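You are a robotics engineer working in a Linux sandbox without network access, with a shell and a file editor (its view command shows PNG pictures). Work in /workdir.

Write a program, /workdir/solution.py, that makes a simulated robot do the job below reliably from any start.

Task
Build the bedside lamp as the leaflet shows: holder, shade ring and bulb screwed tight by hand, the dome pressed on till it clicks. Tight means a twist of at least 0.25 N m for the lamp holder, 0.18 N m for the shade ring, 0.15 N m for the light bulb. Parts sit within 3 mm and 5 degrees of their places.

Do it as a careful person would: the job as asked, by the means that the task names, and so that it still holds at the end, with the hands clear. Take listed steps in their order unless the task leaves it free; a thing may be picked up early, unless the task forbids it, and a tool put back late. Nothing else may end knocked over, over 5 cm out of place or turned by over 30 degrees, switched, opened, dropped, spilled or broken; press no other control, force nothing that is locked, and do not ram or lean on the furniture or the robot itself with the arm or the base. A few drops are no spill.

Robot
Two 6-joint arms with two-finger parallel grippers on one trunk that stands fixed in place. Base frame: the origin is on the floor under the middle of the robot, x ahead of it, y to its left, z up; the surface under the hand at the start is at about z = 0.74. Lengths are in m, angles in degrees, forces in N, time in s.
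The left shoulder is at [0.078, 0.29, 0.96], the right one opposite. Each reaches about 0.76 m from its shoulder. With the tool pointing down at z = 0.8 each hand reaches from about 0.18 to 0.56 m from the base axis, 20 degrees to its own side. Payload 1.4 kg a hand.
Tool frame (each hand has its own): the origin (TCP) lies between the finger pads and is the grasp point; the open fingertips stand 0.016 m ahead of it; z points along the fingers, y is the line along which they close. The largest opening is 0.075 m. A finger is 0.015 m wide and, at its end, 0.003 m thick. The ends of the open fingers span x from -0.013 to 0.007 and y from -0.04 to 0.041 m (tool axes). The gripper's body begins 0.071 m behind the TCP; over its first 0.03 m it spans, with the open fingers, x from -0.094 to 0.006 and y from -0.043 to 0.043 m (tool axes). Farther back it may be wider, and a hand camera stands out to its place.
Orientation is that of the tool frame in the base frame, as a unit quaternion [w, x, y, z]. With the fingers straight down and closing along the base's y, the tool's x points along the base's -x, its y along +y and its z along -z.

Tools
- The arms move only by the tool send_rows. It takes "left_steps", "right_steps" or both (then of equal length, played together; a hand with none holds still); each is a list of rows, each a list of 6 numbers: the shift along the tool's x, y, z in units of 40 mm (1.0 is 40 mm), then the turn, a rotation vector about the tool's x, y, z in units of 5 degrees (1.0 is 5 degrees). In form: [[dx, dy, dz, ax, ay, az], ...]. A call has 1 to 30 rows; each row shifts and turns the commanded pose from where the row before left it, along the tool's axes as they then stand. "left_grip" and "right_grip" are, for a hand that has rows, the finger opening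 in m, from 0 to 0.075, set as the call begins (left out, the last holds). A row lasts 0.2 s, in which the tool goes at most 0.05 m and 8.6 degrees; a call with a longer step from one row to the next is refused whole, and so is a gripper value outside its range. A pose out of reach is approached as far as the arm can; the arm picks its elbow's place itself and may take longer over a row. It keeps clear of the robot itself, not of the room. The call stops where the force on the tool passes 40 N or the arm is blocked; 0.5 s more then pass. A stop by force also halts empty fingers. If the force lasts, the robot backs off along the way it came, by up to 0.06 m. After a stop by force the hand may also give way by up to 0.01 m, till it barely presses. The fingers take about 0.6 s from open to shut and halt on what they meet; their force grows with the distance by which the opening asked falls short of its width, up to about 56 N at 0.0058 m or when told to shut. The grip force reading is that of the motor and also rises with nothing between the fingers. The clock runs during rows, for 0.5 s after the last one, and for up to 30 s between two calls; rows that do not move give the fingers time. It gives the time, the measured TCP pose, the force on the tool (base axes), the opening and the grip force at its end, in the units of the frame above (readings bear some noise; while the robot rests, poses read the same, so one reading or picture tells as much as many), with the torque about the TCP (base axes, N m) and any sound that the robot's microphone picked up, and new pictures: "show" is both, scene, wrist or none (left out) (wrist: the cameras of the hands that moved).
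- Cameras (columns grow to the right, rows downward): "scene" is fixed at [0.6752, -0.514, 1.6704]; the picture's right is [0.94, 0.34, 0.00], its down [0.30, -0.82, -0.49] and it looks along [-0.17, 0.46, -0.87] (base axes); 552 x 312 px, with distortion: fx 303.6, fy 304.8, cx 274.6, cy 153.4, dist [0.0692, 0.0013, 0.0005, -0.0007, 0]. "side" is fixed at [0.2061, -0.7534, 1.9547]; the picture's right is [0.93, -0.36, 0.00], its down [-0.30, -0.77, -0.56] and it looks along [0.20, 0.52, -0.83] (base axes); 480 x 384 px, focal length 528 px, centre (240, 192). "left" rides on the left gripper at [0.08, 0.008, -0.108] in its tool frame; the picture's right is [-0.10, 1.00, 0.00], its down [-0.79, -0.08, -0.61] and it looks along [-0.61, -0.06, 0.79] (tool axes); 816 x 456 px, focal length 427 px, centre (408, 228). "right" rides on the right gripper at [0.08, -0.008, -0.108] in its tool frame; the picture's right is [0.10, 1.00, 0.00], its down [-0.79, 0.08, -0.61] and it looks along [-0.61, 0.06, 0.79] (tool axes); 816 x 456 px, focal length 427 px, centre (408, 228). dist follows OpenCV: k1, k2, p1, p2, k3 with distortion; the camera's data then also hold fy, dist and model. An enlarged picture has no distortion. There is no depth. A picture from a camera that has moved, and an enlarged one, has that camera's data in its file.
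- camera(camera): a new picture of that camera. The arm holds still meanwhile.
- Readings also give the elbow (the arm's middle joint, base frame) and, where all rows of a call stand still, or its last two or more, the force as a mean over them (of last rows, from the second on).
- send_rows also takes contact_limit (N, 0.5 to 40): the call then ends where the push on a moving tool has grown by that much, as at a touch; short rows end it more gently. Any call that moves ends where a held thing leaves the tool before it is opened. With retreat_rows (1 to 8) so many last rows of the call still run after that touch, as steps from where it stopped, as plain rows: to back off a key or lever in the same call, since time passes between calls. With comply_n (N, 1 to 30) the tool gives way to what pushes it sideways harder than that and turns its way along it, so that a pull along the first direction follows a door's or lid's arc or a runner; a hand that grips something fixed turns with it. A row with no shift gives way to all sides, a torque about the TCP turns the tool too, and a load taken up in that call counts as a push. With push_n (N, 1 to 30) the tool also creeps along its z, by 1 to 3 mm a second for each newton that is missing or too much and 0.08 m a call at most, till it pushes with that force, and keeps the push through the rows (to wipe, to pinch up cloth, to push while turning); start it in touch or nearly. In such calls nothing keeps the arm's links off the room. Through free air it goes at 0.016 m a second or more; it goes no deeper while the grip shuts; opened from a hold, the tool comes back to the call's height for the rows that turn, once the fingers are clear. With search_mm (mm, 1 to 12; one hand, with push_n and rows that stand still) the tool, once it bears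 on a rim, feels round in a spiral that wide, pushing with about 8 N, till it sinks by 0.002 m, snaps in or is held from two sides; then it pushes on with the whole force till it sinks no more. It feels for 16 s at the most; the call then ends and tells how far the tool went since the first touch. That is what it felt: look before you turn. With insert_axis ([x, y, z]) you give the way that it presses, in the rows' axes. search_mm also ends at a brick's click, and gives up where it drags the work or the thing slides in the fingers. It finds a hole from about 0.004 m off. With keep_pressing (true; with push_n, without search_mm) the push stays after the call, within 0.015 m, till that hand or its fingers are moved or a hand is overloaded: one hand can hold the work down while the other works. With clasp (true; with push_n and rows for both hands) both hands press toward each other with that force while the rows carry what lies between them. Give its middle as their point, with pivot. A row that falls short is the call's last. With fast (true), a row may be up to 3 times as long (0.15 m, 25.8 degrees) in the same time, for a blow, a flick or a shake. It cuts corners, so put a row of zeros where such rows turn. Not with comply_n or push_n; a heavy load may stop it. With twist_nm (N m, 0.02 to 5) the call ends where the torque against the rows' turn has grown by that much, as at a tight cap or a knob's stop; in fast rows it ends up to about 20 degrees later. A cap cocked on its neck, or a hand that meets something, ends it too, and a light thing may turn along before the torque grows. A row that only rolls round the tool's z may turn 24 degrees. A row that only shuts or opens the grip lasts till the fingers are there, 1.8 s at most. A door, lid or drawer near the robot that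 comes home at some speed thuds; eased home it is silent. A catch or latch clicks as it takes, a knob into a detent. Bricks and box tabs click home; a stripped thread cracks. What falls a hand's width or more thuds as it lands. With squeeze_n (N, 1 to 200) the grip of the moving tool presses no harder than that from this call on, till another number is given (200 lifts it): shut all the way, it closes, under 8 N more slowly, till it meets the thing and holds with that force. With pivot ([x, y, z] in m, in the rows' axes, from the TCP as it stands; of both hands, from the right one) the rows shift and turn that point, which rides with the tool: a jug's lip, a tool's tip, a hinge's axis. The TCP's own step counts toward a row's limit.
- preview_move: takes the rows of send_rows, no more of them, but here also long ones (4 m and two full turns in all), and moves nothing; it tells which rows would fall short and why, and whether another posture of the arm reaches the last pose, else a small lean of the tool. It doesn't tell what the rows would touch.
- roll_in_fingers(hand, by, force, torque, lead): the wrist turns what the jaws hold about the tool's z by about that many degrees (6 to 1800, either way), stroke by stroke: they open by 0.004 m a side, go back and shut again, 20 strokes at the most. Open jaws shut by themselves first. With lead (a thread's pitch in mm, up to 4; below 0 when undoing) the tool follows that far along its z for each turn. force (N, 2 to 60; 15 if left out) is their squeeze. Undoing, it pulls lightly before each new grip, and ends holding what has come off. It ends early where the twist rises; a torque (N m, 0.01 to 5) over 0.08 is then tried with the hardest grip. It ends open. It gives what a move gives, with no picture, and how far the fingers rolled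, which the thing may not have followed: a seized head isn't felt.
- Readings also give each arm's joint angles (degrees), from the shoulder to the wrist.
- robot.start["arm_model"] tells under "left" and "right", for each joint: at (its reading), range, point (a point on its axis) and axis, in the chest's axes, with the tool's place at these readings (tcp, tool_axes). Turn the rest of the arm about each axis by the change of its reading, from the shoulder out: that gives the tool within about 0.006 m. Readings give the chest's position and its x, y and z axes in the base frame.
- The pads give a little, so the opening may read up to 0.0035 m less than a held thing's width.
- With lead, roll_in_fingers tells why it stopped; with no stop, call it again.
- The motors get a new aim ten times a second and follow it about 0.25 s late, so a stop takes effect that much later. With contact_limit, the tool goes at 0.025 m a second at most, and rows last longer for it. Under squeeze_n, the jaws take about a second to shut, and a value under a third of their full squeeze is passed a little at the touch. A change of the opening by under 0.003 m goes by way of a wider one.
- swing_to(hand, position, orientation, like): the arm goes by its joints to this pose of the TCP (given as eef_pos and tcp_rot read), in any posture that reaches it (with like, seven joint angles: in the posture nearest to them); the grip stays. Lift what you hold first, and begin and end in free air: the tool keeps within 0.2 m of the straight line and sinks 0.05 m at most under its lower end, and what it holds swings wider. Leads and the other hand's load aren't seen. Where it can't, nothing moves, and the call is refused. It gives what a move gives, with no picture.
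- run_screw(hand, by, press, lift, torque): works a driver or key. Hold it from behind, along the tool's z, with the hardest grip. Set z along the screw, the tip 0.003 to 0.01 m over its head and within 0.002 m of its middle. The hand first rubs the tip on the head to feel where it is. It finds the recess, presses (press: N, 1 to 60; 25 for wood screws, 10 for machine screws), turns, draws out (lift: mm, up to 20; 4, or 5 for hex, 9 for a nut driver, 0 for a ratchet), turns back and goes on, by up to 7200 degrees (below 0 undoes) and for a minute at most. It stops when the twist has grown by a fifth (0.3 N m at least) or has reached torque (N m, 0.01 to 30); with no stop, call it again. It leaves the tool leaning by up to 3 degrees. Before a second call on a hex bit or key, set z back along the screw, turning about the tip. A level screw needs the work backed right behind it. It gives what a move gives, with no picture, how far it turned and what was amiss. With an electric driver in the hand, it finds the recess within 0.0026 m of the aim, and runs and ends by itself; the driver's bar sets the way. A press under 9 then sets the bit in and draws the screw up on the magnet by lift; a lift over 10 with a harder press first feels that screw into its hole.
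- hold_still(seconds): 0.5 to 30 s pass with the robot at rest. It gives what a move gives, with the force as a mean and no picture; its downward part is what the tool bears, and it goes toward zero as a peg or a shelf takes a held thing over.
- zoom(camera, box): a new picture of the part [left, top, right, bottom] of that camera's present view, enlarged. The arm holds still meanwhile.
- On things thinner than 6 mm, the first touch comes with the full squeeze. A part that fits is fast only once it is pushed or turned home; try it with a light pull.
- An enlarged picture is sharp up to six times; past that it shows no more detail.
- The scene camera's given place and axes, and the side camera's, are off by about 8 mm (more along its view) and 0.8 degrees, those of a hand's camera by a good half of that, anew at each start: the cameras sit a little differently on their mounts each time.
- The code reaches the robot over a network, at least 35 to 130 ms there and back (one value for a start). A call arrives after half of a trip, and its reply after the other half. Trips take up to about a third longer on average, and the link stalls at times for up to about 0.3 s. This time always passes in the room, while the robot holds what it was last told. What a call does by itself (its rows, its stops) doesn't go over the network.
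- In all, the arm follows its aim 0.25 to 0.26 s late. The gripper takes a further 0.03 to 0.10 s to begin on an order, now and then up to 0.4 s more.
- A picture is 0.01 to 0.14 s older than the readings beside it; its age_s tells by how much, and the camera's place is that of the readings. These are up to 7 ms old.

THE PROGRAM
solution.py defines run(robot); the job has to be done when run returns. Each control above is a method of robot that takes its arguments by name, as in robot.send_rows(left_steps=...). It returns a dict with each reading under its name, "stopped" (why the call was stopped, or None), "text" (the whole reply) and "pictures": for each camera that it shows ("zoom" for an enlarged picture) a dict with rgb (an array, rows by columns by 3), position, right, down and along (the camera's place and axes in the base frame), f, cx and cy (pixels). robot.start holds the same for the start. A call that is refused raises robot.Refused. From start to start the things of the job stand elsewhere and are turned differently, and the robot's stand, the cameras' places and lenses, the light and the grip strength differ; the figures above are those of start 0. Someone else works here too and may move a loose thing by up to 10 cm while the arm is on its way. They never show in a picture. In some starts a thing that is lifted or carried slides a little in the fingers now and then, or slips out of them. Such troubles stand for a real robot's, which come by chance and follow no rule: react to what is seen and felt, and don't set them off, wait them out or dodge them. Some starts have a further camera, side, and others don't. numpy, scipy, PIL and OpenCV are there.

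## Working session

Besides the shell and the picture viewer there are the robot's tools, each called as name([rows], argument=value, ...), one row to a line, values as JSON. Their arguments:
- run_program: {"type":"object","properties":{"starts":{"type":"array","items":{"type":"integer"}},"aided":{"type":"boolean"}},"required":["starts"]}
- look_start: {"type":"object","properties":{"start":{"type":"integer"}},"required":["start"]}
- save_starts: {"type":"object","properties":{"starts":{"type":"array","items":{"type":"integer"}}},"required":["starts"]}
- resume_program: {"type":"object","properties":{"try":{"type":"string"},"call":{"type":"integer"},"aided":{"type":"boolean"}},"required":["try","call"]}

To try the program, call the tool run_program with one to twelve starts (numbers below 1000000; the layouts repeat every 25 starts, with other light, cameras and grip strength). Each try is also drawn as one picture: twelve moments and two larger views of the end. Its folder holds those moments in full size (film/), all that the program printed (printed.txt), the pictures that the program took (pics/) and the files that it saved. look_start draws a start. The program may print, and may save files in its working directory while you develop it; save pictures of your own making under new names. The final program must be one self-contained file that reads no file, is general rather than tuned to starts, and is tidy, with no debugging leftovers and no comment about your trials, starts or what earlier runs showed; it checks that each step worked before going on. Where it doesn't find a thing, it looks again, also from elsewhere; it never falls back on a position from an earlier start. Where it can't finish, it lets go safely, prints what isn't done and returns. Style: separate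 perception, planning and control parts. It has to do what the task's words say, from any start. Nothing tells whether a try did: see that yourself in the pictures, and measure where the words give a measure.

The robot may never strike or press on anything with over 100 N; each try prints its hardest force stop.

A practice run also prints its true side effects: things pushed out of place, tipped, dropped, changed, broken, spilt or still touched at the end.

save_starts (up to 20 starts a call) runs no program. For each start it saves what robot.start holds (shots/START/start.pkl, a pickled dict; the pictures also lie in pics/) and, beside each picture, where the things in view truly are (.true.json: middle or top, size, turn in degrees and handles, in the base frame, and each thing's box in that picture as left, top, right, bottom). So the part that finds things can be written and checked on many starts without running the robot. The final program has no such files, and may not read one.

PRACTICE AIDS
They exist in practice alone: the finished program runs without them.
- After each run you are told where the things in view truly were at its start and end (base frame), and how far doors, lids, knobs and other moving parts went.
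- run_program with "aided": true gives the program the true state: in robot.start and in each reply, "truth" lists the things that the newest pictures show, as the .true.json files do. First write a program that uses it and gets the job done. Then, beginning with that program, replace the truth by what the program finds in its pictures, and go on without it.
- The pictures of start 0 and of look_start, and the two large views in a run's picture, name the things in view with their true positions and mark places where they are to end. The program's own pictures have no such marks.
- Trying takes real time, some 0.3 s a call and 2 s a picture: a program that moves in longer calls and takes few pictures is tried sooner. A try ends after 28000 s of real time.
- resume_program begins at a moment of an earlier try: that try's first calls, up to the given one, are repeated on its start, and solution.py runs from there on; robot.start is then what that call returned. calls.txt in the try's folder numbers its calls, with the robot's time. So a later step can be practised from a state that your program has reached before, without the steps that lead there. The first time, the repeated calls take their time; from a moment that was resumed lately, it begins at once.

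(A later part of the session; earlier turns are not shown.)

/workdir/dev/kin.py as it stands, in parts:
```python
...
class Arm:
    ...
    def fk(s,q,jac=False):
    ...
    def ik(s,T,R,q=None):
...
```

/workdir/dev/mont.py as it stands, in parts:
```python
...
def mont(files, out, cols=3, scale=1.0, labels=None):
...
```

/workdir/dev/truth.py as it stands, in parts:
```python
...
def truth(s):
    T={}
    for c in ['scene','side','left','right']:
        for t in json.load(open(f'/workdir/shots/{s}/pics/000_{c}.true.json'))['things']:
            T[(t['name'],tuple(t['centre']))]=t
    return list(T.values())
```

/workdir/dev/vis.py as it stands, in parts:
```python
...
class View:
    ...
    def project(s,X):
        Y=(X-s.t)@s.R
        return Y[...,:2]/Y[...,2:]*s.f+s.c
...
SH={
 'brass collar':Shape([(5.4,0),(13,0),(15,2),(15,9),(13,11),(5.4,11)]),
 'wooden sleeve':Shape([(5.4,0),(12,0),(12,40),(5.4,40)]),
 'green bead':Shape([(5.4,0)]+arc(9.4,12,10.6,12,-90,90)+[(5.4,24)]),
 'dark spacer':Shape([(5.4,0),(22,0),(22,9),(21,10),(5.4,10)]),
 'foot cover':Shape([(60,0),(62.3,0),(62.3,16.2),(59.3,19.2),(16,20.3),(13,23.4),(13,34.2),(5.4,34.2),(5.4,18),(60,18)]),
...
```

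```bash
cd /workdir; cat dev/kin.py dev/lib0.py dev/vis.py dev/mont.py dev/truth.py
```

```text
import numpy as np, pickle
from scipy.spatial.transform import Rotation as Rot
def rotv(v): return Rot.from_rotvec(v).as_matrix()
class Arm:
    def __init__(s,m):
        idx=[0,1,3,4,5,6]
        s.P=np.array(m['point'])[idx]+[0,0,0.96];A=np.array(m['axis'])[idx];s.A=A/np.linalg.norm(A,axis=1)[:,None]
        s.q0=np.radians(m['at'])[idx];s.lim=np.radians(m['range'])[idx]
        s.T=np.array(m['tcp'])+[0,0,0.96];s.R=Rot.from_matrix(np.array(m['tool_axes']).T).as_matrix()
    def fk(s,q,jac=False):
        R=np.eye(3);t=np.zeros(3);Ps=[];As=[]
        for i in range(6):
            p=R@s.P[i]+t;a=R@s.A[i];Ps.append(p);As.append(a)
            r=rotv(a*(q[i]-s.q0[i]));R=r@R;t=r@(t-p)+p
        T=R@s.T+t;Rt=R@s.R
        if jac:
            J=np.array([np.r_[np.cross(a,T-p),a] for p,a in zip(Ps,As)]).T
            return T,Rt,J,np.array(Ps)
        return T,Rt
    def ik(s,T,R,q=None):
        q=s.q0.copy() if q is None else q.copy()
        for it in range(60):
            t,r,J,_=s.fk(q,True)
            e=np.r_[T-t,Rot.from_matrix(R@r.T).as_rotvec()]
            if np.abs(e).max()<1e-4: return q,True
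            dq=np.linalg.solve(J.T@J+1e-5*np.eye(6),J.T@e)
            dq*=min(1,0.4/np.abs(dq).max())
            q=np.clip(q+dq,s.lim[:,0],s.lim[:,1])
        return q,False
DOWN=np.diag([-1.,1,-1])
def ori(yaw,pitch=0):
    return rotv([0,0,np.radians(yaw)])@rotv([0,-np.radians(pitch),0])@DOWN
d=pickle.load(open('/workdir/shots/0/start.pkl','rb'))
ARM={k:Arm(d['arm_model'][k]) for k in('left','right')}
if __name__=='__main__':
    a=ARM['right']
    for pitch in(0,15,30,45,60,90):
      print('pitch',pitch)
      for z in(0.75,0.8,0.9,0.95,1.0,1.03,1.06,1.1):
        ok=[r for r in np.arange(0.1,0.8,0.01) if a.ik(np.array([0.06+r,-0.3,z]),ori(0,pitch))[1]]
        print('  z',z,(round(ok[0],2),round(ok[-1],2)) if ok else None,end=';')
      print()
import numpy as np, pickle, os, time
from scipy.spatial.transform import Rotation as Rot
def rotv(v): return Rot.from_rotvec(v).as_matrix()
def q2R(q): return Rot.from_quat([q[1],q[2],q[3],q[0]]).as_matrix()
DOWN=np.diag([-1.,1,-1])
def ori(yaw,pitch=0): return rotv([0,0,np.radians(yaw)])@rotv([0,-np.radians(pitch),0])@DOWN
LOG=[]
def keep(tag,r):
    LOG.append((tag,r)); return r
def dump(): pickle.dump(LOG,open('log.pkl','wb'))
class H:
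    def __init__(s,robot,side):
        s.robot=robot;s.side=side;s.r=robot.start
        s.p,s.R=s.read()
    def read(s): return np.array(s.r[s.side+'_eef_pos']),q2R(s.r[s.side+'_tcp_rot'])
    def rows(s,p,R,step=0.025,ang=5):
        rv=Rot.from_matrix(s.R.T@R).as_rotvec()
        n=max(1,int(np.ceil(max(np.linalg.norm(p-s.p)/step,np.degrees(np.linalg.norm(rv))/ang))))
        n=min(n,24)
        out=[];Rk=s.R
        for k in range(n):
            out.append([float(x) for x in np.r_[Rk.T@(p-s.p)/n/0.04,np.degrees(rv)/n/5]]);Rk=Rk@rotv(rv/n)
        return out
    def go(s,p,R=None,step=0.025,pad=1,tag='go',**k):
        p=np.array(p,float);R=s.R if R is None else R
        if 'grip' in k: k[s.side+'_grip']=k.pop('grip')
        s.r=keep(tag,s.robot.send_rows(**{s.side+'_steps':s.rows(p,R,step)+[[0]*6]*pad},**k))
        s.p,s.R=p,R
        LOG.append(('cmd',(s.side,p,R)))
        return s.r
    def err(s):
        p,R=s.read()
        return f"err mm {np.round((p-s.p)*1000,1)} deg {np.round(np.degrees(Rot.from_matrix(R@s.R.T).as_rotvec()),1)} F {s.r[s.side+'_wrist_force']} t {s.r['clock']} {s.r['stopped'] or ''}"
def proj(pic,X):
    d=np.array(X)-pic['position'];z=d@pic['along']
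    return np.array([d@pic['right']/z*pic['f']+pic['cx'],d@pic['down']/z*pic['f']+pic['cy']])
import numpy as np, cv2
from scipy.spatial.transform import Rotation as Rot
def rotv(v): return Rot.from_rotvec(v).as_matrix()
def arc(r0,z0,a,b,t0,t1,n=14):
    t=np.radians(np.linspace(t0,t1,n)); return list(zip(r0+a*np.cos(t),z0+b*np.sin(t)))
class Shape:
    def __init__(s,pts,skip=()):
        P=np.array(pts,float)/1000; s.P=P
        s.radius=P[:,0].max(); s.height=P[:,1].max()
        d=np.roll(P,-1,0)-P; L=np.hypot(*d.T); n=np.c_[d[:,1],-d[:,0]]/np.maximum(L,1e-9)[:,None]
        npv=np.roll(n,1,0); turn=np.degrees(np.arccos(np.clip((n*npv).sum(1),-1,1)))
        sharp=turn>25
        mid=n+npv; mid/=np.maximum(np.linalg.norm(mid,axis=1),1e-9)[:,None]
        S=[]
        step=max(s.radius,s.height)/40
        for k in range(len(P)):
            k1=(k+1)%len(P)
            if P[k,0]<1e-6 and P[k1,0]<1e-6: continue
            a=n[k] if sharp[k] else mid[k]; b=n[k] if sharp[k1] else mid[k1]
            for t in np.linspace(0,1,int(L[k]/step)+2):
                S.append(np.r_[P[k]+t*d[k],a+t*(b-a)])
        s.S=np.array(S)
        s.creases=P[[k for k in range(len(P)) if sharp[k] and P[k,0]>1e-4 and k not in skip]]
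        s.res=0.00025
        m=np.zeros((int(s.height/s.res)+9,int(s.radius/s.res)+9),np.uint8)
        cv2.fillPoly(m,[np.round((P/s.res+[0,4])*16).astype(np.int32)],1,shift=4)
        m=np.c_[m[:,:1].repeat(3,1),m]
        s.solid=cv2.erode(m,np.ones((3,3),np.uint8))[:,3:]>0
    def hides(s,X,c,n=70):
        d=c-X; d/=np.linalg.norm(d,axis=1)[:,None]
        ctr=np.array([0,0,s.height/2]);Rb=np.hypot(s.radius,s.height/2)
        tc=((ctr-X)*d).sum(1); h=np.sqrt(np.maximum(Rb**2-((ctr-X)**2).sum(1)+tc**2,0))
        t0=np.maximum(tc-h,0.0004);t1=np.maximum(tc+h,t0)
        t=t0[:,None]+(t1-t0)[:,None]*np.linspace(0,1,n)**1.5
        Q=X[:,None]+t[...,None]*d[:,None]
        i=np.clip(Q[...,2]/s.res+4.5,0,s.solid.shape[0]-1).astype(int); j=np.clip(np.hypot(Q[...,0],Q[...,1])/s.res+0.5,0,s.solid.shape[1]-1).astype(int)
        return s.solid[i,j].any(1)
    def edges(s,c,n=72):
        ph=np.arctan2(c[1],c[0])+(np.arange(n)+0.5)*2*np.pi/n; co,si=np.cos(ph),np.sin(ph)
        r,z,nr,nz=s.S.T; rho=np.hypot(c[0],c[1]); ph0=np.arctan2(c[1],c[0])
        g=(nr*r+nz*(z-c[2]))[:,None]-nr[:,None]*rho*np.cos(ph-ph0)
        i,j=np.nonzero(g[:-1]*g[1:]<0); w=(g[i,j]/(g[i,j]-g[i+1,j]))[:,None]
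        A=s.S[i]*(1-w)+s.S[i+1]*w; pa=ph[j]
        with np.errstate(all='ignore'): k=(nr*r+nz*(z-c[2]))/(nr*rho)
        ok=np.abs(k)<1; dk=np.arccos(k[ok])
        A=np.r_[A,s.S[ok],s.S[ok]]; pa=np.r_[pa,ph0+dk,ph0-dk]
        X=np.c_[A[:,0]*np.cos(pa),A[:,0]*np.sin(pa),A[:,1]]; M=np.c_[A[:,2]*np.cos(pa),A[:,2]*np.sin(pa),A[:,3]]
        kind=np.zeros(len(X),int)
        for q,(cr,cz) in enumerate(s.creases):
            Y=np.c_[cr*co,cr*si,np.full(n,cz)]
            X=np.r_[X,Y]; M=np.r_[M,np.cross(np.c_[-si,co,np.zeros(n)],Y-c)]; kind=np.r_[kind,np.full(n,q+1)]
        v=~s.hides(X,c)
        return X[v],M[v],kind[v]
class View:
    def __init__(s,pic):
        s.rgb=pic['rgb']; s.f=pic['f']; s.c=np.array([pic['cx'],pic['cy']])-0.5
        s.R=Rot.from_matrix(np.c_[pic['right'],pic['down'],pic['along']]).as_matrix(); s.t=np.array(pic['position'],float)
        if 'dist' in pic:
            K=np.array([[pic['f'],0,s.c[0]],[0,pic['fy'],s.c[1]],[0,0,1]]);K2=K.copy();K2[1,1]=s.f
            s.rgb=cv2.undistort(s.rgb,K,np.array(pic['dist']),None,K2)
        s.img=np.log(cv2.GaussianBlur(s.rgb.astype(np.float32),(0,0),0.7)+12)
        s.h,s.w=s.rgb.shape[:2]
    def project(s,X):
        Y=(X-s.t)@s.R
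        return Y[...,:2]/Y[...,2:]*s.f+s.c
    def outline(s,shape,pos,axes=np.eye(3),spacing=3.0):
        X,M,kind=shape.edges((s.t-pos)@axes)
        X=X@axes.T+pos; N=(M@axes.T@s.R)[:,:2]; N/=np.maximum(np.linalg.norm(N,axis=1),1e-12)[:,None]
        u=s.project(X)
        ok=(u>2).all(1)&(u<[s.w-3,s.h-3]).all(1)&((X-s.t)@s.R[:,2]>0.02)
        X,N,u,kind=X[ok],N[ok],u[ok],kind[ok]
        _,i=np.unique((u//spacing)@[1,5000],return_index=True)
        return X[i],u[i],N[i],kind[i]
    def profiles(s,u,N,reach):
        o=np.arange(-reach-1,reach+1.01,1.0); T=np.c_[-N[:,1],N[:,0]]
        acc=0
        for k in(-1.0,0,1.0):
            p=(u[:,None]+o[:,None]*N[:,None]+k*T[:,None]).astype(np.float32)
            acc=acc+cv2.remap(s.img,p[...,0],p[...,1],cv2.INTER_LINEAR,borderMode=cv2.BORDER_REPLICATE)
        return np.linalg.norm(acc[:,2:]-acc[:,:-2],axis=2)/6
    def seek(s,u,N,reach):
        reach=int(np.ceil(reach))+1
        g=s.profiles(u,N,reach); o=np.arange(-reach,reach+1.0)
        peak=(g[:,1:-1]>=g[:,:-2])&(g[:,1:-1]>=g[:,2:])
        sc=peak*np.minimum(g[:,1:-1],0.08+0.1*g[:,1:-1])*np.exp(-2*(o[1:-1]/reach)**2)
        j=sc.argmax(1)+1; i=np.arange(len(u))
        a,b,c=g[i,j-1],g[i,j],g[i,j+1]
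        off=o[j]+np.clip(0.5*(a-c)/np.minimum(a-2*b+c,-1e-6),-0.5,0.5)
        return off,b*(sc.max(1)>0)
SH={
 'brass collar':Shape([(5.4,0),(13,0),(15,2),(15,9),(13,11),(5.4,11)]),
 'wooden sleeve':Shape([(5.4,0),(12,0),(12,40),(5.4,40)]),
 'green bead':Shape([(5.4,0)]+arc(9.4,12,10.6,12,-90,90)+[(5.4,24)]),
 'dark spacer':Shape([(5.4,0),(22,0),(22,9),(21,10),(5.4,10)]),
 'foot cover':Shape([(60,0),(62.3,0),(62.3,16.2),(59.3,19.2),(16,20.3),(13,23.4),(13,34.2),(5.4,34.2),(5.4,18),(60,18)]),
 'lamp foot':Shape([(0,0),(57.5,0),(57.5,15),(56,16.5),(4.8,16.5),(4.8,139.5),(3,141.5),(0,141.5)]),
 'lamp holder':Shape([(0,0),(23,0),(23,14),(18.7,14),(18.7,41.5),(17,44),(14.7,44),(14.7,17),(0,17)]),
 'shade ring':Shape([(19,0),(24.7,0),(24.7,16),(19,16)]),
 'lamp shade':Shape([(19.4,0),(54,0),(70,39.5),(67.5,39.5),(52,2),(19.4,2)]),
 'light bulb':Shape([(0,0),(5.8,0),(13,6.4),(13,20.5),(13.6,21.5),(15.5,32.2)]+arc(0,53.7,22.5,22.5,-27,90)),
 'opal dome':Shape([(0,0),(66,0),(66,5)]+arc(0,5,70.3,54.6,0,81)+[(11,61.8),(7.1,61.8),(7.1,75.5),(0,75.5)]),
 'bulb stand':Shape([(0,0),(27,0),(27,23),(13.7,23),(13.7,5),(0,5)]),
}
def fit_camera(v,things,reaches=(14,10,7,5,3,2,2,2),prior=(0.02,0.1)):
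    t0,R0=v.t.copy(),v.R.copy()
    for reach in reaches:
        D=[v.outline(SH[n],p) for n,p in things]
        X=np.concatenate([d[0] for d in D]);u=np.concatenate([d[1] for d in D]);N=np.concatenate([d[2] for d in D])
        off,g=v.seek(u,N,reach)
        Y=(X-v.t)@v.R
        a=np.c_[N,-(N*Y[:,:2]).sum(1)/Y[:,2]]*v.f/Y[:,2:]@v.R.T
        J=np.c_[-a,-np.cross(X-v.t,a)]
        x=np.zeros(6);w0=np.clip(g/0.04,0,1)**2
        Pm=np.diag([1/prior[0]**2]*3+[1/prior[1]**2]*3);e0=np.r_[t0-v.t,Rot.from_matrix(R0@v.R.T).as_rotvec()]
        for it in range(6):
            w=w0/(1+((off-J@x)/(0.25*reach))**2)**2
            x=np.linalg.solve(J.T@(J*w[:,None])+Pm,J.T@(w*off)+Pm@e0)
        v.t=v.t+x[:3];v.R=rotv(x[3:])@v.R
    return ((np.abs(off)<1)&(g>0.02)).mean()
def coarse_camera(v,things,rng=60):
    gx=cv2.Sobel(v.img,cv2.CV_32F,1,0)/8;gy=cv2.Sobel(v.img,cv2.CV_32F,0,1)/8
    best=None;R0=v.R.copy()
    K=8;maps=[]
    for k in range(K):
        a=k*np.pi/K;m=np.minimum(np.linalg.norm(gx*np.cos(a)+gy*np.sin(a),axis=2),0.1)-np.minimum(np.linalg.norm(-gx*np.sin(a)+gy*np.cos(a),axis=2),0.1)
        maps.append(cv2.GaussianBlur(np.maximum(m,0),(0,0),3))
    maps=np.array(maps)
    D=[v.outline(SH[n],p,spacing=8) for n,p in things]
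    X=np.concatenate([d[0] for d in D]);N=np.concatenate([d[2] for d in D])
    b=np.round(np.arctan2(N[:,1],N[:,0])/np.pi*K).astype(int)%K
    Y=(X-v.t)@v.R
    g=np.radians(np.arange(-7,7.1,0.5));rv=np.array([(a,c,e) for a in g for c in g for e in np.radians(np.arange(-6,6.1,1.5))])
    Z=np.einsum('kij,ni->knj',Rot.from_rotvec(rv).as_matrix(),Y);u=(Z[...,:2]/Z[...,2:]*v.f+v.c).round().astype(int)
    ok=(u>=0).all(2)&(u<[v.w,v.h]).all(2)
    sc=(maps[b,np.clip(u[...,1],0,v.h-1),np.clip(u[...,0],0,v.w-1)]*ok).sum(1)
    v.R=v.R@rotv(rv[sc.argmax()])
def things_of(truth):
    return [(t['name'],np.array(t['centre'][:2]+[t['foot_top_z'][0]])) for t in truth if t['name'] in SH and t['tilt']<3]
def overlay(v,things,scale=1,gamma=0.6,spacing=3):
    im=(255*(v.rgb/255)**gamma).astype(np.uint8)
    im=cv2.resize(im,None,fx=scale,fy=scale,interpolation=cv2.INTER_CUBIC)
    for th in things:
        X,u,N,k=v.outline(SH[th[0]],*th[1:],spacing=spacing)
        for p,kk in zip(u,k):
            q=((p+0.5)*scale-0.5).round().astype(int)
            im[q[1],q[0]]=(255,0,0) if kk==0 else (0,255,255)
    return im
import sys, numpy as np
from PIL import Image, ImageDraw
def mont(files, out, cols=3, scale=1.0, labels=None):
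    ims=[Image.open(f).convert('RGB') if isinstance(f,str) else Image.fromarray(f) for f in files]
    ims=[i.resize((int(i.width*scale),int(i.height*scale)),Image.LANCZOS) if scale!=1 else i for i in ims]
    w=max(i.width for i in ims);h=max(i.height for i in ims)
    rows=(len(ims)+cols-1)//cols
    M=Image.new('RGB',(w*cols,h*rows))
    for k,i in enumerate(ims):
        M.paste(i,((k%cols)*w,(k//cols)*h))
        l=labels[k] if labels else (files[k][-28:] if isinstance(files[k],str) else str(k))
        ImageDraw.Draw(M).text(((k%cols)*w+3,(k//cols)*h+3),str(l),fill=(255,255,0))
    M.save(out)
if __name__=='__main__':
    mont(sys.argv[4:],sys.argv[1],int(sys.argv[2]),float(sys.argv[3]))
import json,numpy as np
def truth(s):
    T={}
    for c in ['scene','side','left','right']:
        for t in json.load(open(f'/workdir/shots/{s}/pics/000_{c}.true.json'))['things']:
            T[(t['name'],tuple(t['centre']))]=t
    return list(T.values())
```

```bash
cd /workdir; cat dev/fing.py dev/an3.py dev/exp.py; ls shots/0 shots/0/pics; cat shots/0/pics/000_scene.true.json | head -60
```

```text
import sys; sys.path.insert(0,'/workdir/dev')
from vis import *
from lib0 import q2R
import pickle
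from mont import mont
np.set_printoptions(linewidth=200,suppress=True,precision=1)
# vertices: x, y(from pad), z  mm
V=np.array([[6,20,-58],[6,6.0,-8],[6,2.5,15],[6,0,16],[-6,0,16],[-40,1.5,-35],[6,0,-8],[6,5,-58]],float)
E=[(0,1),(1,2),(2,3),(4,5),(3,6),(6,7)]
obs=[]
def add(r,side,grp):
    v=View(r['pictures'][side]);p,R=np.array(r[side+'_eef_pos']),q2R(r[side+'_tcp_rot'])
    v.t=np.array([0.08,0.008 if side=='left' else -0.008,-0.108]);v.R=R.T@v.R
    obs.append((v,r[side+'_finger_gap'],grp,side))
L=pickle.load(open('/workdir/runs/011_start0/log.pkl','rb'))
for t,r in L:
    if t=='fing': add(r,'right',0)
g=1
for s in range(1,25):
    d=pickle.load(open(f'/workdir/shots/{s}/start.pkl','rb'))
    for side in('left','right'): add(d,side,g);g+=1
print('nominal',[np.round(np.mean([o[0].R for o in obs if o[3]==sd],0).T,4).tolist() for sd in('left','right')])
mt=np.zeros((g,3))
def pts(V,gap,edges):
    X=[];T=[];W=[]
    for sg in(1,-1):
        for a,b in edges:
            if (a,b)==(4,5) and gap<0.04: continue
            if (a,b) in((3,6),) and gap<0.01: continue
            n=max(2,int(np.linalg.norm(V[a]-V[b])/1.5))
            for t in (np.arange(n)+0.5)/n:
                X.append((V[a]*(1-t)+V[b]*t+[0,gap*500,0])*[1,sg,1]/1000);T.append((V[b]-V[a])*[1,sg,1])
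                w=np.zeros((len(V),3));w[a]=(1-t)*np.array([1,sg,1]);w[b]=t*np.array([1,sg,1]);W.append(w)
    return np.array(X),np.array(T),np.array(W)
def geom(v,X,T):
    N=(np.cross(T,X-v.t)@v.R)[:,:2];N/=np.linalg.norm(N,axis=1)[:,None]
    Y=(X-v.t)@v.R;a=np.c_[N,-(N*Y[:,:2]).sum(1)/Y[:,2]]*v.f/Y[:,2:]@v.R.T
    return v.project(X),N,a
def coarse(v,gap):
    X,T,_=pts(V,gap,E[:4]);u,N,a=geom(v,X,T);G=np.minimum(v.profiles(u,N,60),0.1);G=cv2.GaussianBlur(G,(9,1),2)
    r=np.arange(-12,12.1,1.0);D=np.array(np.meshgrid(r,r,r)).reshape(3,-1).T/1000
    j=np.clip((D@a.T).round().astype(int)+60,0,120)
    return D[G[np.arange(len(X)),j].sum(1).argmax()]
for o in obs:
    if o[2]>0 or o[1]>0.07: mt[o[2]]=coarse(o[0],o[1])
V0=V.copy()
for rnd,reach in enumerate((14,12,10,8,6,5,4,3,3,2,2,2)):
    nv=V.size;n=nv+3*g;H=np.zeros((n,n));b=np.zeros(n);inl=[]
    for v,gap,grp,side in obs:
        if grp and rnd in(2,4): mt[grp]=coarse(v,gap)
        X,T,W=pts(V,gap,E if rnd>3 else E[:4]);X=X+mt[grp];u,N,a=geom(v,X,T);off,gr=v.seek(u,N,reach)
        J=np.zeros((len(X),n));J[:,:nv]=(W*a[:,None]).reshape(len(X),-1)/1000;J[:,nv+3*grp:nv+3*grp+3]=a/1000
        w=np.clip(gr/0.04,0,1)**2/(1+(off/(0.4*reach))**2)**2*(8 if grp==0 else 1)
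        H+=J.T@(J*w[:,None]);b+=J.T@(w*off);inl.append((np.abs(off)<1).mean())
    Pm=np.diag([0.3]*nv+[0.15]*3*g);x=np.linalg.solve(H+Pm,b+Pm@np.r_[(V0-V).ravel(),-mt.ravel()*1000])
    V+=x[:nv].reshape(-1,3);mt+=x[nv:].reshape(-1,3)/1000
print(V.tolist());print('mount mean',mt.mean(0)*1000,'sd',mt.std(0)*1000,'max',np.abs(mt).max(0)*1000,mt[0]*1000);print(np.round(inl,2).tolist())
ims=[]
for v,gap,grp,side in [obs[i] for i in(0,3,4,9)]:
    im=(255*(v.rgb/255)**0.55).astype(np.uint8);X,T,W=pts(V,gap,E)
    for p in v.project(X+mt[grp]).round().astype(int):
        if 0<=p[1]<456: im[p[1],p[0]]=(255,0,0)
    ims.append(im[140:].copy())
mont(ims,'/workdir/view/a.png',2)
import sys; sys.path.insert(0,'/workdir/dev')
from kin import *
from scipy.optimize import least_squares
np.set_printoptions(linewidth=220,suppress=True,precision=2)
G={'off':(6,.06),'mt':(3,.004),'mr':(3,.008),'bt':(3,.03),'br':(3,.03),'comp':(6,.01),'play':(6,.01),'gain':(6,.05),'tt':(3,.03),'tr':(3,.05)}
for run in sys.argv[1:]:
  M,out=pickle.load(open(run+'/cams.pkl','rb'))
  for side in('right','left'):
    a=Arm(M[side]);O=[o for o in out if o['side']==side and o['ok']>0.4]
    for o in O:
        o['T0'],o['Rk'],J,P=a.fk(o['q'],True)
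        m=[(0.5*(P[1]+P[2]),1.0,1),(0.5*(P[2]+P[3]),1.0,2),(P[3],0.4,3),(P[4],0.4,4),(P[5]+0.06*o['R'][:,2],0.7,5)]
        o['tau']=np.array([sum(J[3:,i]@np.cross(c-P[i],[0,0,-9.8*w]) for c,w,k in m if k>=i) for i in range(6)])
    def model(p,o):
        dq=p['off']+p['comp']*o['tau']+p['play']*np.tanh(np.degrees(o['qc']-o['q'])/0.3)+p['gain']*(o['q']-a.q0)
        T,R=a.fk(o['q']+dq);B=rotv(p['br']);T=B@(T-a.P[0])+a.P[0]+p['bt'];R=B@R;T=T+R@p['tt'];R=R@rotv(p['tr'])
        dR=R@o['Rk'].T
        t=T+dR@(o['t0']-o['T0'])+dR@o['R0']@p['mt'];Rc=dR@o['R0']@rotv(p['mr'])
        return np.r_[(o['t']-t)*1000,np.degrees(Rot.from_matrix(o['Rc']@Rc.T).as_rotvec())*5]
    for use in(['bt'],['gain'],['bt','play'],['bt','play','comp'],['bt','play','comp','br','gain']):
        use=['off','mt','mr']+use
        def unpack(x):
            p={k:np.zeros(n) for k,(n,_) in G.items()};i=0
            for k in use: p[k]=x[i:i+G[k][0]]*G[k][1];i+=G[k][0]
            return p
        def f(x):
            p=unpack(x);return np.r_[np.concatenate([model(p,o) for o in O]),x*0.5]
        r=least_squares(f,np.zeros(sum(G[k][0] for k in use)),loss='soft_l1',f_scale=0.5,max_nfev=15);e=r.fun[:6*len(O)].reshape(-1,6);p=unpack(r.x)
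        print(run[-7:],side,'e',np.median(np.abs(e),0),' '.join(k+str((p[k]*(1000 if k in('mt','bt','tt') else 100 if k=='gain' else 57.3)).round(1 if k not in('play','comp') else 2)) for k in use))
import sys; sys.path.insert(0,'/workdir/dev')
def run(robot):
    keep('start',robot.start)
    R=H(robot,'right');L=H(robot,'left')
    L.go([0.3,0.25,0.96],ori(-30,20))
    R.go([0.36,-0.12,0.88],ori(0,0))
    L.go([0.36,0.10,0.95],ori(-75,42),pad=3,show='wrist');print(L.err(),L.r['text'][-300:])
    keep('z',robot.zoom(camera='left',box=[250,60,566,330]))
    R.go([0.36,-0.12,0.88],ori(90,0),pad=3,grip=0.03);keep('c',robot.camera(camera='left'))
    R.go([0.36,-0.12,0.88],ori(-60,0),pad=3,grip=0.075);keep('c',robot.camera(camera='left'))
    L.go([0.3,0.25,0.96],ori(-30,20))
    R.go([0.45,-0.5,0.9],ori(-30,0),pad=3)
    for g in(0.075,0.05,0.025,0.0):
        R.go(R.p,pad=5,grip=g,show='wrist',tag='fing');print(R.r['right_finger_gap'])
    keep('z',robot.zoom(camera='right',box=[330,130,490,220]))
    dump()
shots/0:
pics
start.pkl

shots/0/pics:
000_left.json
000_left.png
000_left.true.json
000_right.json
000_right.png
000_right.true.json
000_scene.json
000_scene.png
000_scene.true.json
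000_side.json
000_side.png
000_side.true.json
{"time_s": 0.0, "things": [{"name": "lamp foot", "centre": [0.622, 0.121, 0.811], "size": [0.116, 0.116, 0.142], "yaw": 14.0, "tilt": 0, "foot_top_z": [0.74, 0.882], "box": [313, 101, 346, 140]}, {"name": "foot cover", "centre": [0.36, 0.1, 0.757], "size": [0.125, 0.125, 0.034], "yaw": 83.0, "tilt": 0, "foot_top_z": [0.74, 0.774], "box": [243, 97, 276, 126]}, {"name": "brass collar", "centre": [0.552, 0.283, 0.745], "size": [0.03, 0.03, 0.011], "yaw": -154.0, "tilt": 0, "foot_top_z": [0.74, 0.751], "box": [319, 84, 327, 92]}, {"name": "wooden sleeve", "centre": [0.516, 0.233, 0.76], "size": [0.024, 0.024, 0.04], "yaw": 163.0, "tilt": 0, "foot_top_z": [0.74, 0.78], "box": [307, 87, 314, 98]}, {"name": "green bead", "centre": [0.494, 0.093, 0.752], "size": [0.04, 0.04, 0.024], "yaw": 42.0, "tilt": 0, "foot_top_z": [0.74, 0.764], "box": [287, 116, 298, 126]}, {"name": "brass collar", "centre": [0.597, 0.344, 0.745], "size": [0.03, 0.03, 0.011], "yaw": -72.0, "tilt": 0, "foot_top_z": [0.74, 0.751], "box": [334, 75, 341, 83]}, {"name": "dark spacer", "centre": [0.328, -0.015, 0.745], "size": [0.044, 0.044, 0.01], "yaw": 16.0, "tilt": 0, "foot_top_z": [0.74, 0.75], "box": [234, 128, 246, 139]}, {"name": "lamp shade", "centre": [0.644, -0.146, 0.76], "size": [0.14, 0.14, 0.04], "yaw": -93.0, "tilt": 0, "foot_top_z": [0.74, 0.78], "box": [292, 169, 337, 210]}, {"name": "lamp holder", "centre": [0.339, -0.125, 0.762], "size": [0.046, 0.046, 0.044], "yaw": -37.0, "tilt": 0, "foot_top_z": [0.74, 0.784], "box": [223, 150, 237, 166]}, {"name": "shade ring", "centre": [0.494, -0.125, 0.748], "size": [0.051, 0.051, 0.016], "yaw": -123.0, "tilt": 0, "foot_top_z": [0.74, 0.756], "box": [265, 165, 280, 181]}, {"name": "light bulb", "centre": [0.451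, -0.297, 0.778], "size": [0.045, 0.045, 0.076], "yaw": 32.0, "tilt": 0, "foot_top_z": [0.74, 0.816], "box": [231, 204, 246, 221]}, {"name": "opal dome", "centre": [0.621, -0.361, 0.778], "size": [0.14, 0.136, 0.076], "yaw": 13.0, "tilt": 0, "foot_top_z": [0.74, 0.816], "box": [261, 231, 309, 283]}, {"name": "bulb stand", "centre": [0.345, -0.22, 0.751], "size": [0.054, 0.054, 0.023], "yaw": -90.0, "tilt": 0, "foot_top_z": [0.74, 0.763], "box": [211, 175, 228, 193]}]}
```

View /workdir/start0/pics/000_side.png

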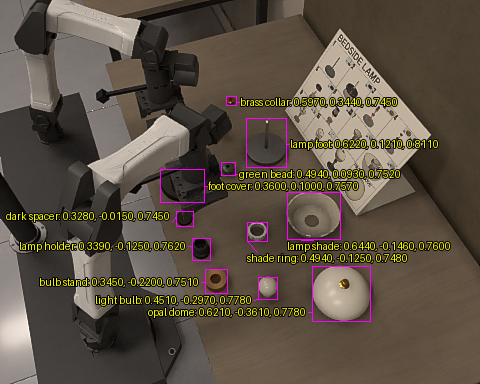

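View /workdir/start0/pics/000_right.png

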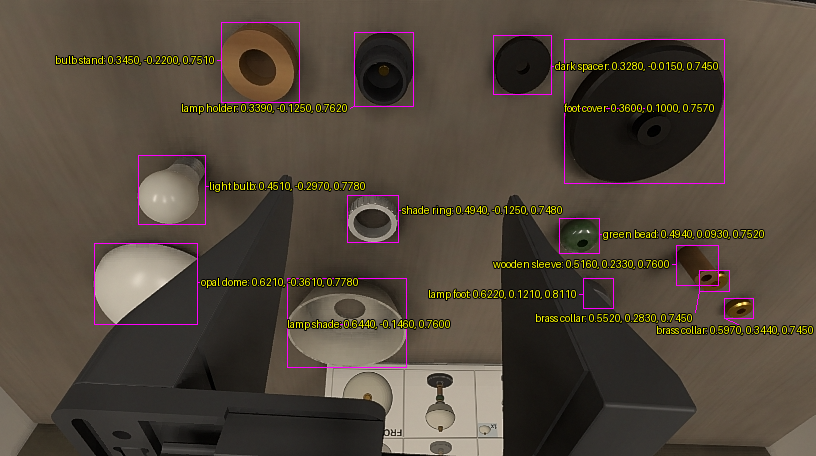

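```bash
cd /workdir; cat > dev/lay.py <<'E'
import sys; sys.path.insert(0,'/workdir/dev')
from vis import *
from truth import truth
from mont import mont
import pickle
ims=[]
for s in range(25):
    d=pickle.load(open(f'/workdir/shots/{s}/start.pkl','rb'))
    v=View(d['pictures']['side'])
    xs=np.arange(0.9,0.0,-0.003);ys=np.arange(0.55,-0.65,-0.003)
    X=np.stack(np.broadcast_arrays(xs[:,None],ys[None],0.74),-1);u=v.project(X).astype(np.float32)
    im=cv2.remap((255*(v.rgb/255)**0.6).astype(np.uint8),u[...,0],u[...,1],1)
    px=lambda x,y:(int((0.55-y)/0.003),int((0.9-x)/0.003))
    T=truth(s);o=[]
    for t in T:
        if t['name'] not in SH: continue
        c=t['centre'];cv2.circle(im,px(*c[:2]),int(SH[t['name']].radius/0.003),(255,0,0) if t['name']=='lamp foot' else (0,0,255) if t['name']=='foot cover' else (255,255,0),1)
        if t['name'] in('lamp holder','shade ring','light bulb','lamp shade','opal dome'):o.append((t['name'][-5:],round(float(np.hypot(c[0]-0.06,c[1]+0.3)),2)))
    cv2.circle(im,px(0.06,-0.3),int(0.42/0.003),(0,255,0),1);cv2.circle(im,px(0.06,0.3),int(0.55/0.003),(0,255,255),1)
    ims.append(im)
    import json
    print(s,len(T),len(json.load(open(f'/workdir/shots/{s}/pics/000_scene.true.json'))['things']),' '.join(f'{a}{b}' for a,b in sorted(o)))
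mont(ims,'/workdir/view/a.png',5,1.0)
E
rm -f view/a.png; python dev/lay.py; python - <<'E'
import pickle,numpy as np
d=pickle.load(open('/workdir/shots/0/start.pkl','rb'))
print(d['arm_model']['right']);print([k for k in d]); print({k:v for k,v in d['pictures']['right'].items() if k!='rgb'})
E
```

```text
0 13 13  bulb0.39  dome0.56  ring0.47 older0.33 shade0.6
1 13 13  bulb0.26  dome0.42  ring0.35 older0.34 shade0.48
2 13 13  bulb0.3  dome0.47  ring0.28 older0.36 shade0.51
3 13 13  bulb0.21  dome0.31  ring0.31 older0.33 shade0.49
4 13 13  bulb0.29  dome0.45  ring0.45 older0.34 shade0.62
5 13 13  bulb0.43  dome0.46  ring0.39 older0.33 shade0.59
6 13 13  bulb0.24  dome0.44  ring0.33 older0.37 shade0.51
7 13 13  bulb0.3  dome0.31  ring0.4 older0.39 shade0.57
8 13 13  bulb0.28  dome0.42  ring0.43 older0.41 shade0.55
9 13 13  bulb0.3  dome0.5  ring0.44 older0.34 shade0.63
10 13 13  bulb0.35  dome0.52  ring0.42 older0.34 shade0.58
11 13 13  bulb0.37  dome0.45  ring0.5 older0.49 shade0.68
12 13 13  bulb0.31  dome0.44  ring0.43 older0.32 shade0.6
13 13 13  bulb0.47  dome0.46  ring0.48 older0.39 shade0.65
14 13 13  bulb0.23  dome0.38  ring0.35 older0.27 shade0.51
15 13 13  bulb0.23  dome0.38  ring0.32 older0.28 shade0.39
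16 13 13  bulb0.3  dome0.51  ring0.43 older0.49 shade0.6
17 14 14  bulb0.47  dome0.66  ring0.49 older0.42 shade0.67
18 13 13  bulb0.32  dome0.41  ring0.48 older0.34 shade0.57
19 13 13  bulb0.25  dome0.43  ring0.45 older0.38 shade0.6
20 13 13  bulb0.24  dome0.42  ring0.37 older0.25 shade0.54
21 13 13  bulb0.33  dome0.5  ring0.38 older0.37 shade0.62
22 13 13  bulb0.36  dome0.46  ring0.28 older0.37 shade0.57
23 13 13  bulb0.28  dome0.48  ring0.43 older0.32 shade0.55
24 13 13  bulb0.42  dome0.51  ring0.46 older0.35 shade0.62
{'at': [31.35, 15.96, 0.0, 84.85, 78.94, 89.36, 30.73], 'range': [[-148.0, 173.0], [-88.0, 118.0], [0.0, 0.0], [2.0, 175.0], [-88.0, 88.0], [2.0, 178.0], [-118.0, 118.0]], 'point': [[0.06, -0.3, -0.0409], [0.0771, -0.2896, 0.0], [0.0771, -0.2896, 0.0], [0.1391, -0.2518, 0.2538], [0.3542, -0.1207, 0.2668], [0.3882, -0.1, 0.193], [0.3544, -0.1202, 0.1575]], 'axis': [[0.0, 0.0, 1.0], [-0.5203, 0.854, 0.0], [0.0, 0.0, 0.0], [-0.5203, 0.854, 0.0], [-0.5203, 0.854, 0.0], [-0.854, -0.5203, -0.0044], [-0.002, 0.0118, -0.9999]], 'slides': [False, False, False, False, False, False, False], 'tcp': [0.3101, -0.1191, 0.0266], 'tool_axes': [[-0.9999, -0.0109, 0.0019], [-0.0109, 0.9999, 0.0118], [-0.002, 0.0118, -0.9999]]}
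['stopped', 'text', 'clock', 'left_eef_pos', 'left_tcp_rot', 'left_wrist_force', 'left_wrist_torque', 'left_finger_gap', 'left_grip_force', 'left_joint angles', 'left_elbow', 'right_eef_pos', 'right_tcp_rot', 'right_wrist_force', 'right_wrist_torque', 'right_finger_gap', 'right_grip_force', 'right_joint angles', 'right_elbow', 'chest position', 'chest axes', 'pictures', 'arm_model']
{'position': array([ 0.2306, -0.1286,  1.0941]), 'right': array([-0.108 ,  0.9941,  0.0121]), 'down': array([0.7877, 0.078 , 0.6111]), 'along': array([ 0.6065,  0.0755, -0.7915]), 'f': 427.0, 'cx': 408.0, 'cy': 228.0, 'age_s': 0.027}
```

View /workdir/view/a.png

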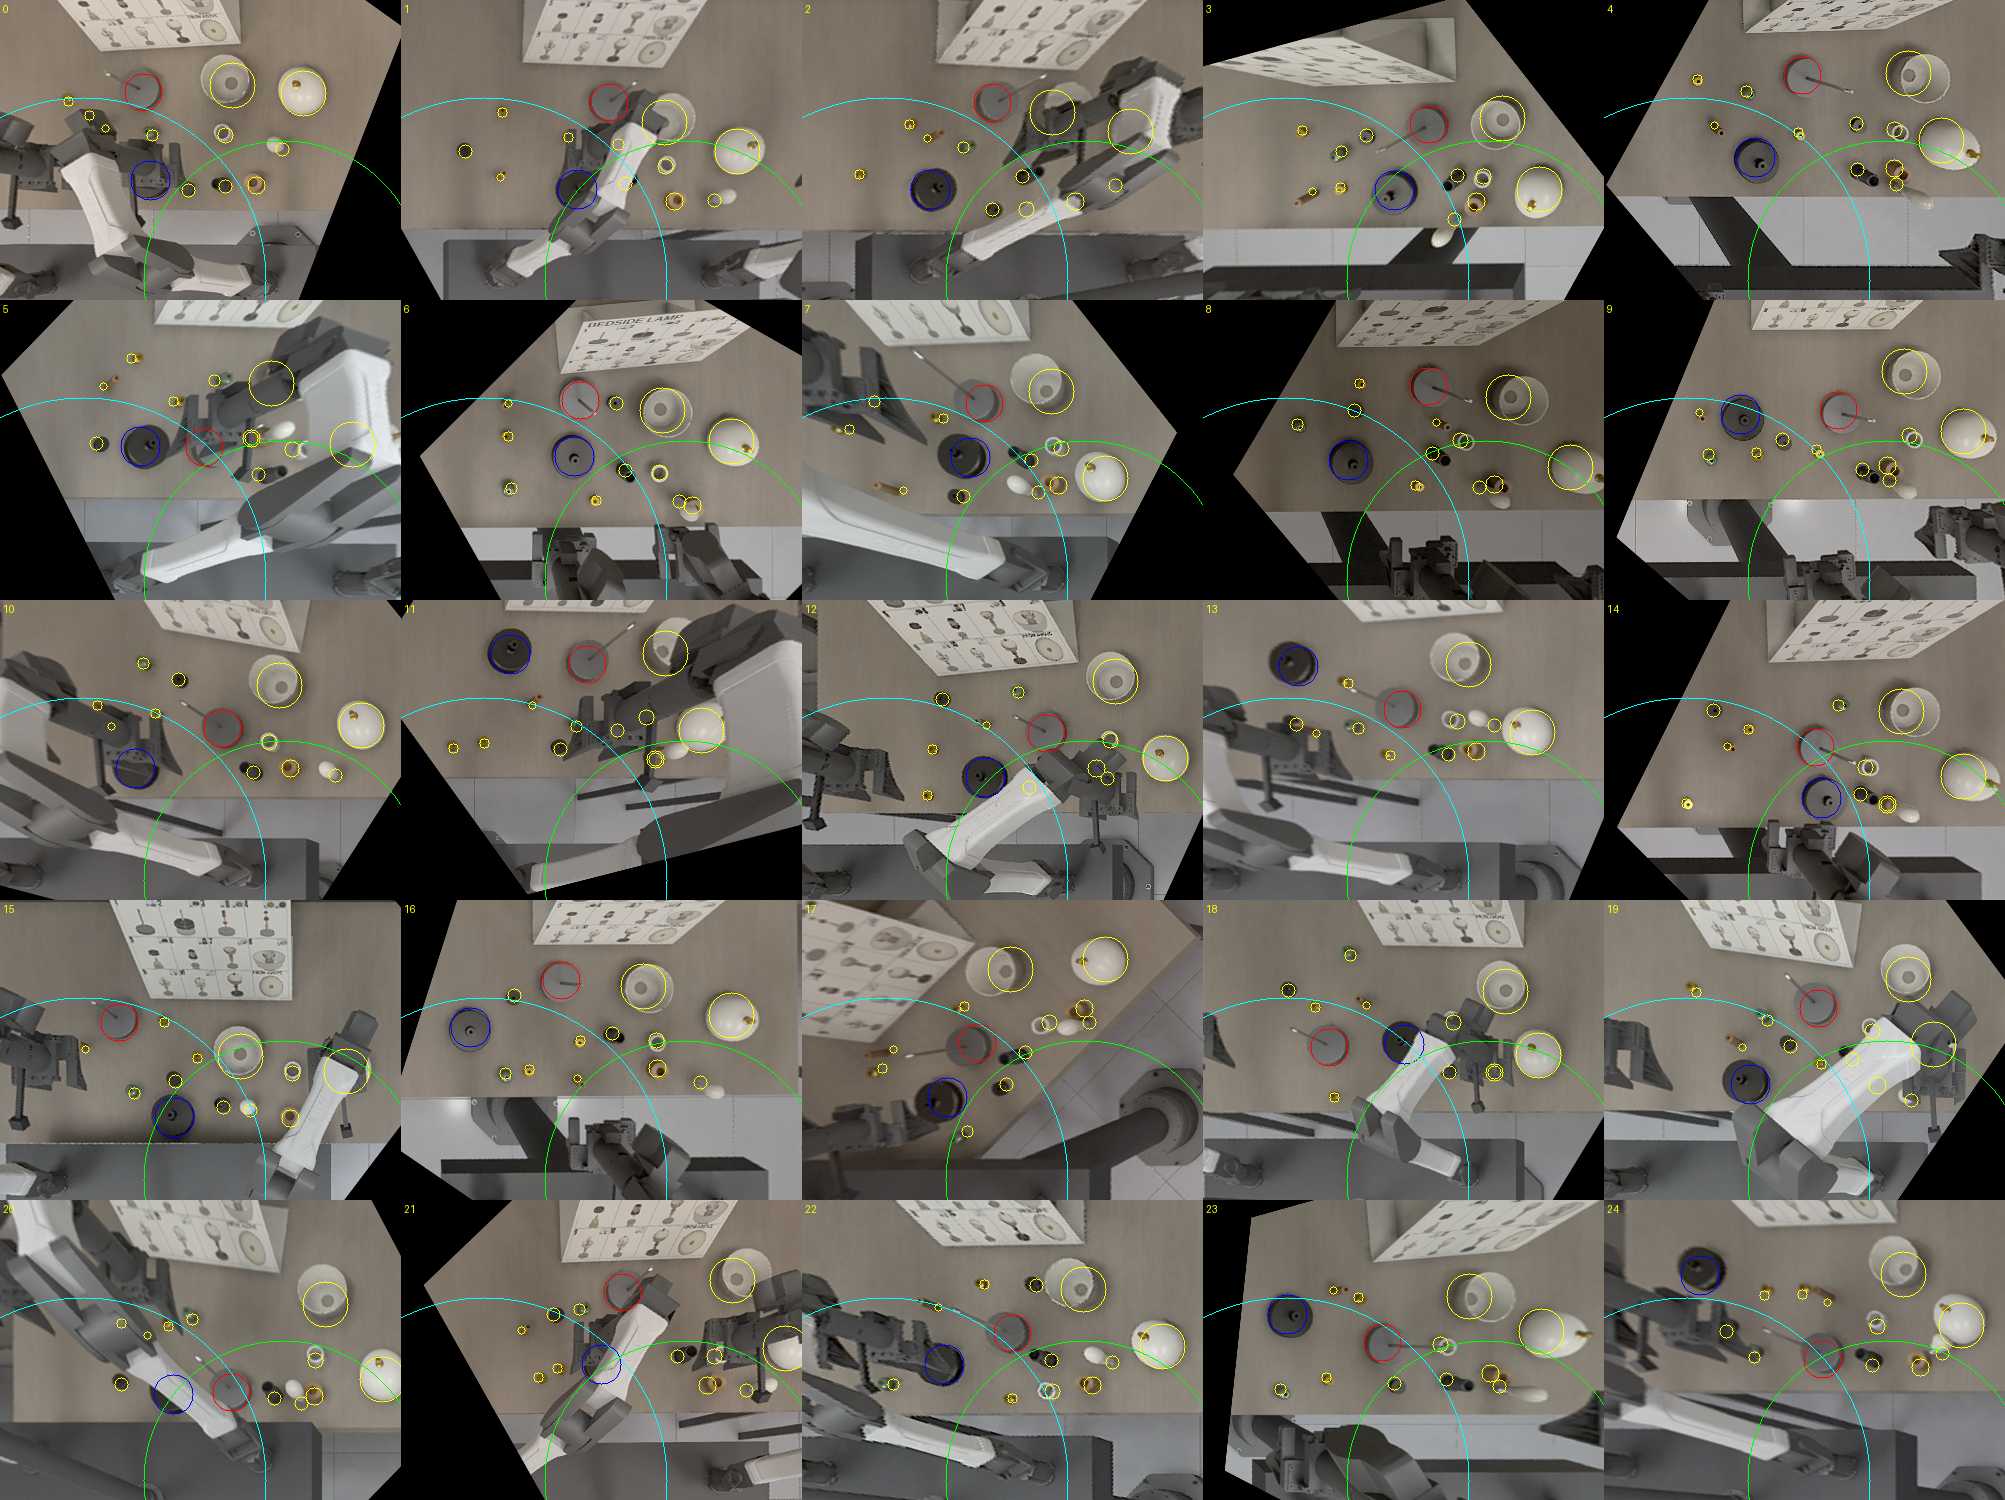

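```bash
cd /workdir; cat > dev/an4.py <<'E'
import sys; sys.path.insert(0,'/workdir/dev')
from kin import *
from lib0 import q2R
np.set_printoptions(linewidth=220,suppress=True,precision=2)
for run in('runs/009_start6','runs/009_start12'):
  L=pickle.load(open(run+'/log.pkl','rb'))
  M=[r for t,r in L if isinstance(r,dict) and 'arm_model' in r][0]['arm_model']
  for side in('right','left'):
    a=Arm(M[side]);A=[];B=[];last=None
    for t,r in L:
        if t=='cmd':
            if r[0]==side and not last['stopped']:
                q=np.radians(last[side+'_joint angles'])[[0,1,3,4,5,6]];qc,ok=a.ik(r[1],r[2],q)
                if ok:
                    J=a.fk(q,True)[2];A.append(J.T@np.r_[last[side+'_wrist_force'],last[side+'_wrist_torque']]);B.append(np.degrees(qc-q))
        elif isinstance(r,dict) and 'clock' in r: last=r
    A=np.array(A);B=np.array(B);print(run,side,len(A))
    for i in range(6):
        c=np.polyfit(A[:,i],B[:,i],1);print('  J',i+1,'deg/Nm',c,'res',np.std(B[:,i]-np.polyval(c,A[:,i])).round(2),'tau pct',np.percentile(A[:,i],[5,25,75,95]),'lag',np.percentile(B[:,i],[5,25,75,95]))
print(last['text'])
E
python dev/an4.py
```

```text
runs/009_start6 right 59
  J 1 deg/Nm [-0.43  0.1 ] res 0.29 tau pct [-0.33 -0.19  0.1   0.37] lag [-0.32 -0.18  0.33  0.6 ]
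  J 2 deg/Nm [ 1.38 -0.23] res 0.68 tau pct [-0.54 -0.27  0.5   0.71] lag [-1.43 -0.97  0.77  1.04]
  J 3 deg/Nm [-0.75  0.13] res 0.48 tau pct [-1.41 -1.01  1.32  1.66] lag [-1.37 -0.96  0.97  1.34]
  J 4 deg/Nm [0.56 0.01] res 0.98 tau pct [-1.05 -0.72  0.86  1.4 ] lag [-1.3  -0.79  0.75  1.9 ]
  J 5 deg/Nm [0.12 0.3 ] res 0.62 tau pct [-0.17 -0.07  0.08  0.17] lag [-0.75 -0.29  0.8   1.07]
  J 6 deg/Nm [-4.13  0.27] res 0.56 tau pct [-0.11 -0.07  0.04  0.14] lag [-0.69 -0.35  0.75  1.36]
runs/009_start6 left 59
  J 1 deg/Nm [-0.85 -0.06] res 0.28 tau pct [-0.23 -0.1   0.2   0.41] lag [-0.57 -0.4   0.15  0.41]
  J 2 deg/Nm [ 1.3  -0.29] res 0.76 tau pct [-0.63 -0.44  0.58  1.11] lag [-1.5  -1.05  1.11  1.37]
  J 3 deg/Nm [-0.77 -0.28] res 0.49 tau pct [-1.54 -1.14  1.33  1.97] lag [-1.78 -1.39  0.78  1.14]
  J 4 deg/Nm [0.47 0.02] res 0.85 tau pct [-1.12 -0.77  0.92  1.43] lag [-1.23 -0.76  0.77  1.5 ]
  J 5 deg/Nm [ 0.85 -0.13] res 0.6 tau pct [-0.2  -0.13  0.04  0.12] lag [-1.01 -0.8   0.38  0.53]
  J 6 deg/Nm [-6.94 -0.05] res 0.49 tau pct [-0.11 -0.04  0.08  0.17] lag [-1.17 -0.81  0.6   0.95]
runs/009_start12 right 59
  J 1 deg/Nm [-0.63  0.14] res 0.29 tau pct [-0.45 -0.15  0.17  0.29] lag [-0.4  -0.08  0.45  0.62]
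  J 2 deg/Nm [ 1.3  -0.21] res 0.77 tau pct [-0.47 -0.3   0.53  0.95] lag [-1.38 -1.13  0.86  1.17]
  J 3 deg/Nm [-0.75  0.2 ] res 0.62 tau pct [-1.38 -0.99  1.31  1.91] lag [-1.37 -1.    1.07  1.46]
  J 4 deg/Nm [ 0.45 -0.17] res 0.92 tau pct [-0.94 -0.66  0.81  1.56] lag [-1.53 -0.87  0.67  1.47]
  J 5 deg/Nm [-0.02  0.28] res 0.61 tau pct [-0.12 -0.07  0.09  0.2 ] lag [-0.74 -0.4   0.73  1.08]
  J 6 deg/Nm [-4.58  0.17] res 0.55 tau pct [-0.13 -0.06  0.05  0.12] lag [-0.87 -0.45  0.68  1.1 ]
runs/009_start12 left 59
  J 1 deg/Nm [-0.61 -0.18] res 0.34 tau pct [-0.29 -0.08  0.24  0.44] lag [-0.7  -0.55  0.12  0.33]
  J 2 deg/Nm [ 1.4  -0.34] res 0.9 tau pct [-0.5  -0.27  0.59  1.01] lag [-1.65 -1.11  1.15  1.42]
  J 3 deg/Nm [-0.79 -0.1 ] res 0.47 tau pct [-1.34 -1.09  1.42  1.84] lag [-1.64 -1.29  0.71  1.37]
  J 4 deg/Nm [0.56 0.08] res 0.96 tau pct [-1.12 -0.78  0.91  1.43] lag [-1.37 -0.71  0.8   1.81]
  J 5 deg/Nm [ 0.61 -0.1 ] res 0.56 tau pct [-0.2  -0.12  0.06  0.14] lag [-0.99 -0.7   0.31  0.61]
  J 6 deg/Nm [-4.91 -0.17] res 0.55 tau pct [-0.13 -0.05  0.07  0.18] lag [-1.16 -0.79  0.47  0.89]
clock: 208.7
left_eef_pos: [0.1979, 0.448, 0.949]
left_tcp_rot: [0.002, -0.25, 0.968, 0.001]
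left_wrist_force: [-1.4, -2.7, -2.0]
left_wrist_torque: [-0.03, -0.02, -0.05]
left_finger_gap: 0.0749
left_grip_force: 0.1
left_joint angles: [-43.7, -5.8, 0.0, 117.1, 68.5, 90.0, -14.9]
left_elbow: [0.0545, 0.2983, 1.2212]
right_eef_pos: [0.2046, -0.4495, 0.9486]
right_tcp_rot: [0.003, 0.261, 0.965, 0.003]
right_wrist_force: [-0.1, -0.2, -0.4]
right_wrist_torque: [-0.01, -0.05, -0.04]
right_finger_gap: 0.0753
right_grip_force: 0.1
right_joint angles: [-43.5, -4.4, 0.0, 115.9, 68.3, 89.6, -13.2]
right_elbow: [0.0628, -0.3018, 1.2223]
left joints allow a turn about the tool's z of: [110.0, -140.0]
chest position: [0.0, 0.0001, 0.96]
chest axes: [[1.0, 0.0, 0.0], [0.0, 1.0, 0.0], [0.0, 0.0, 1.0]]
```

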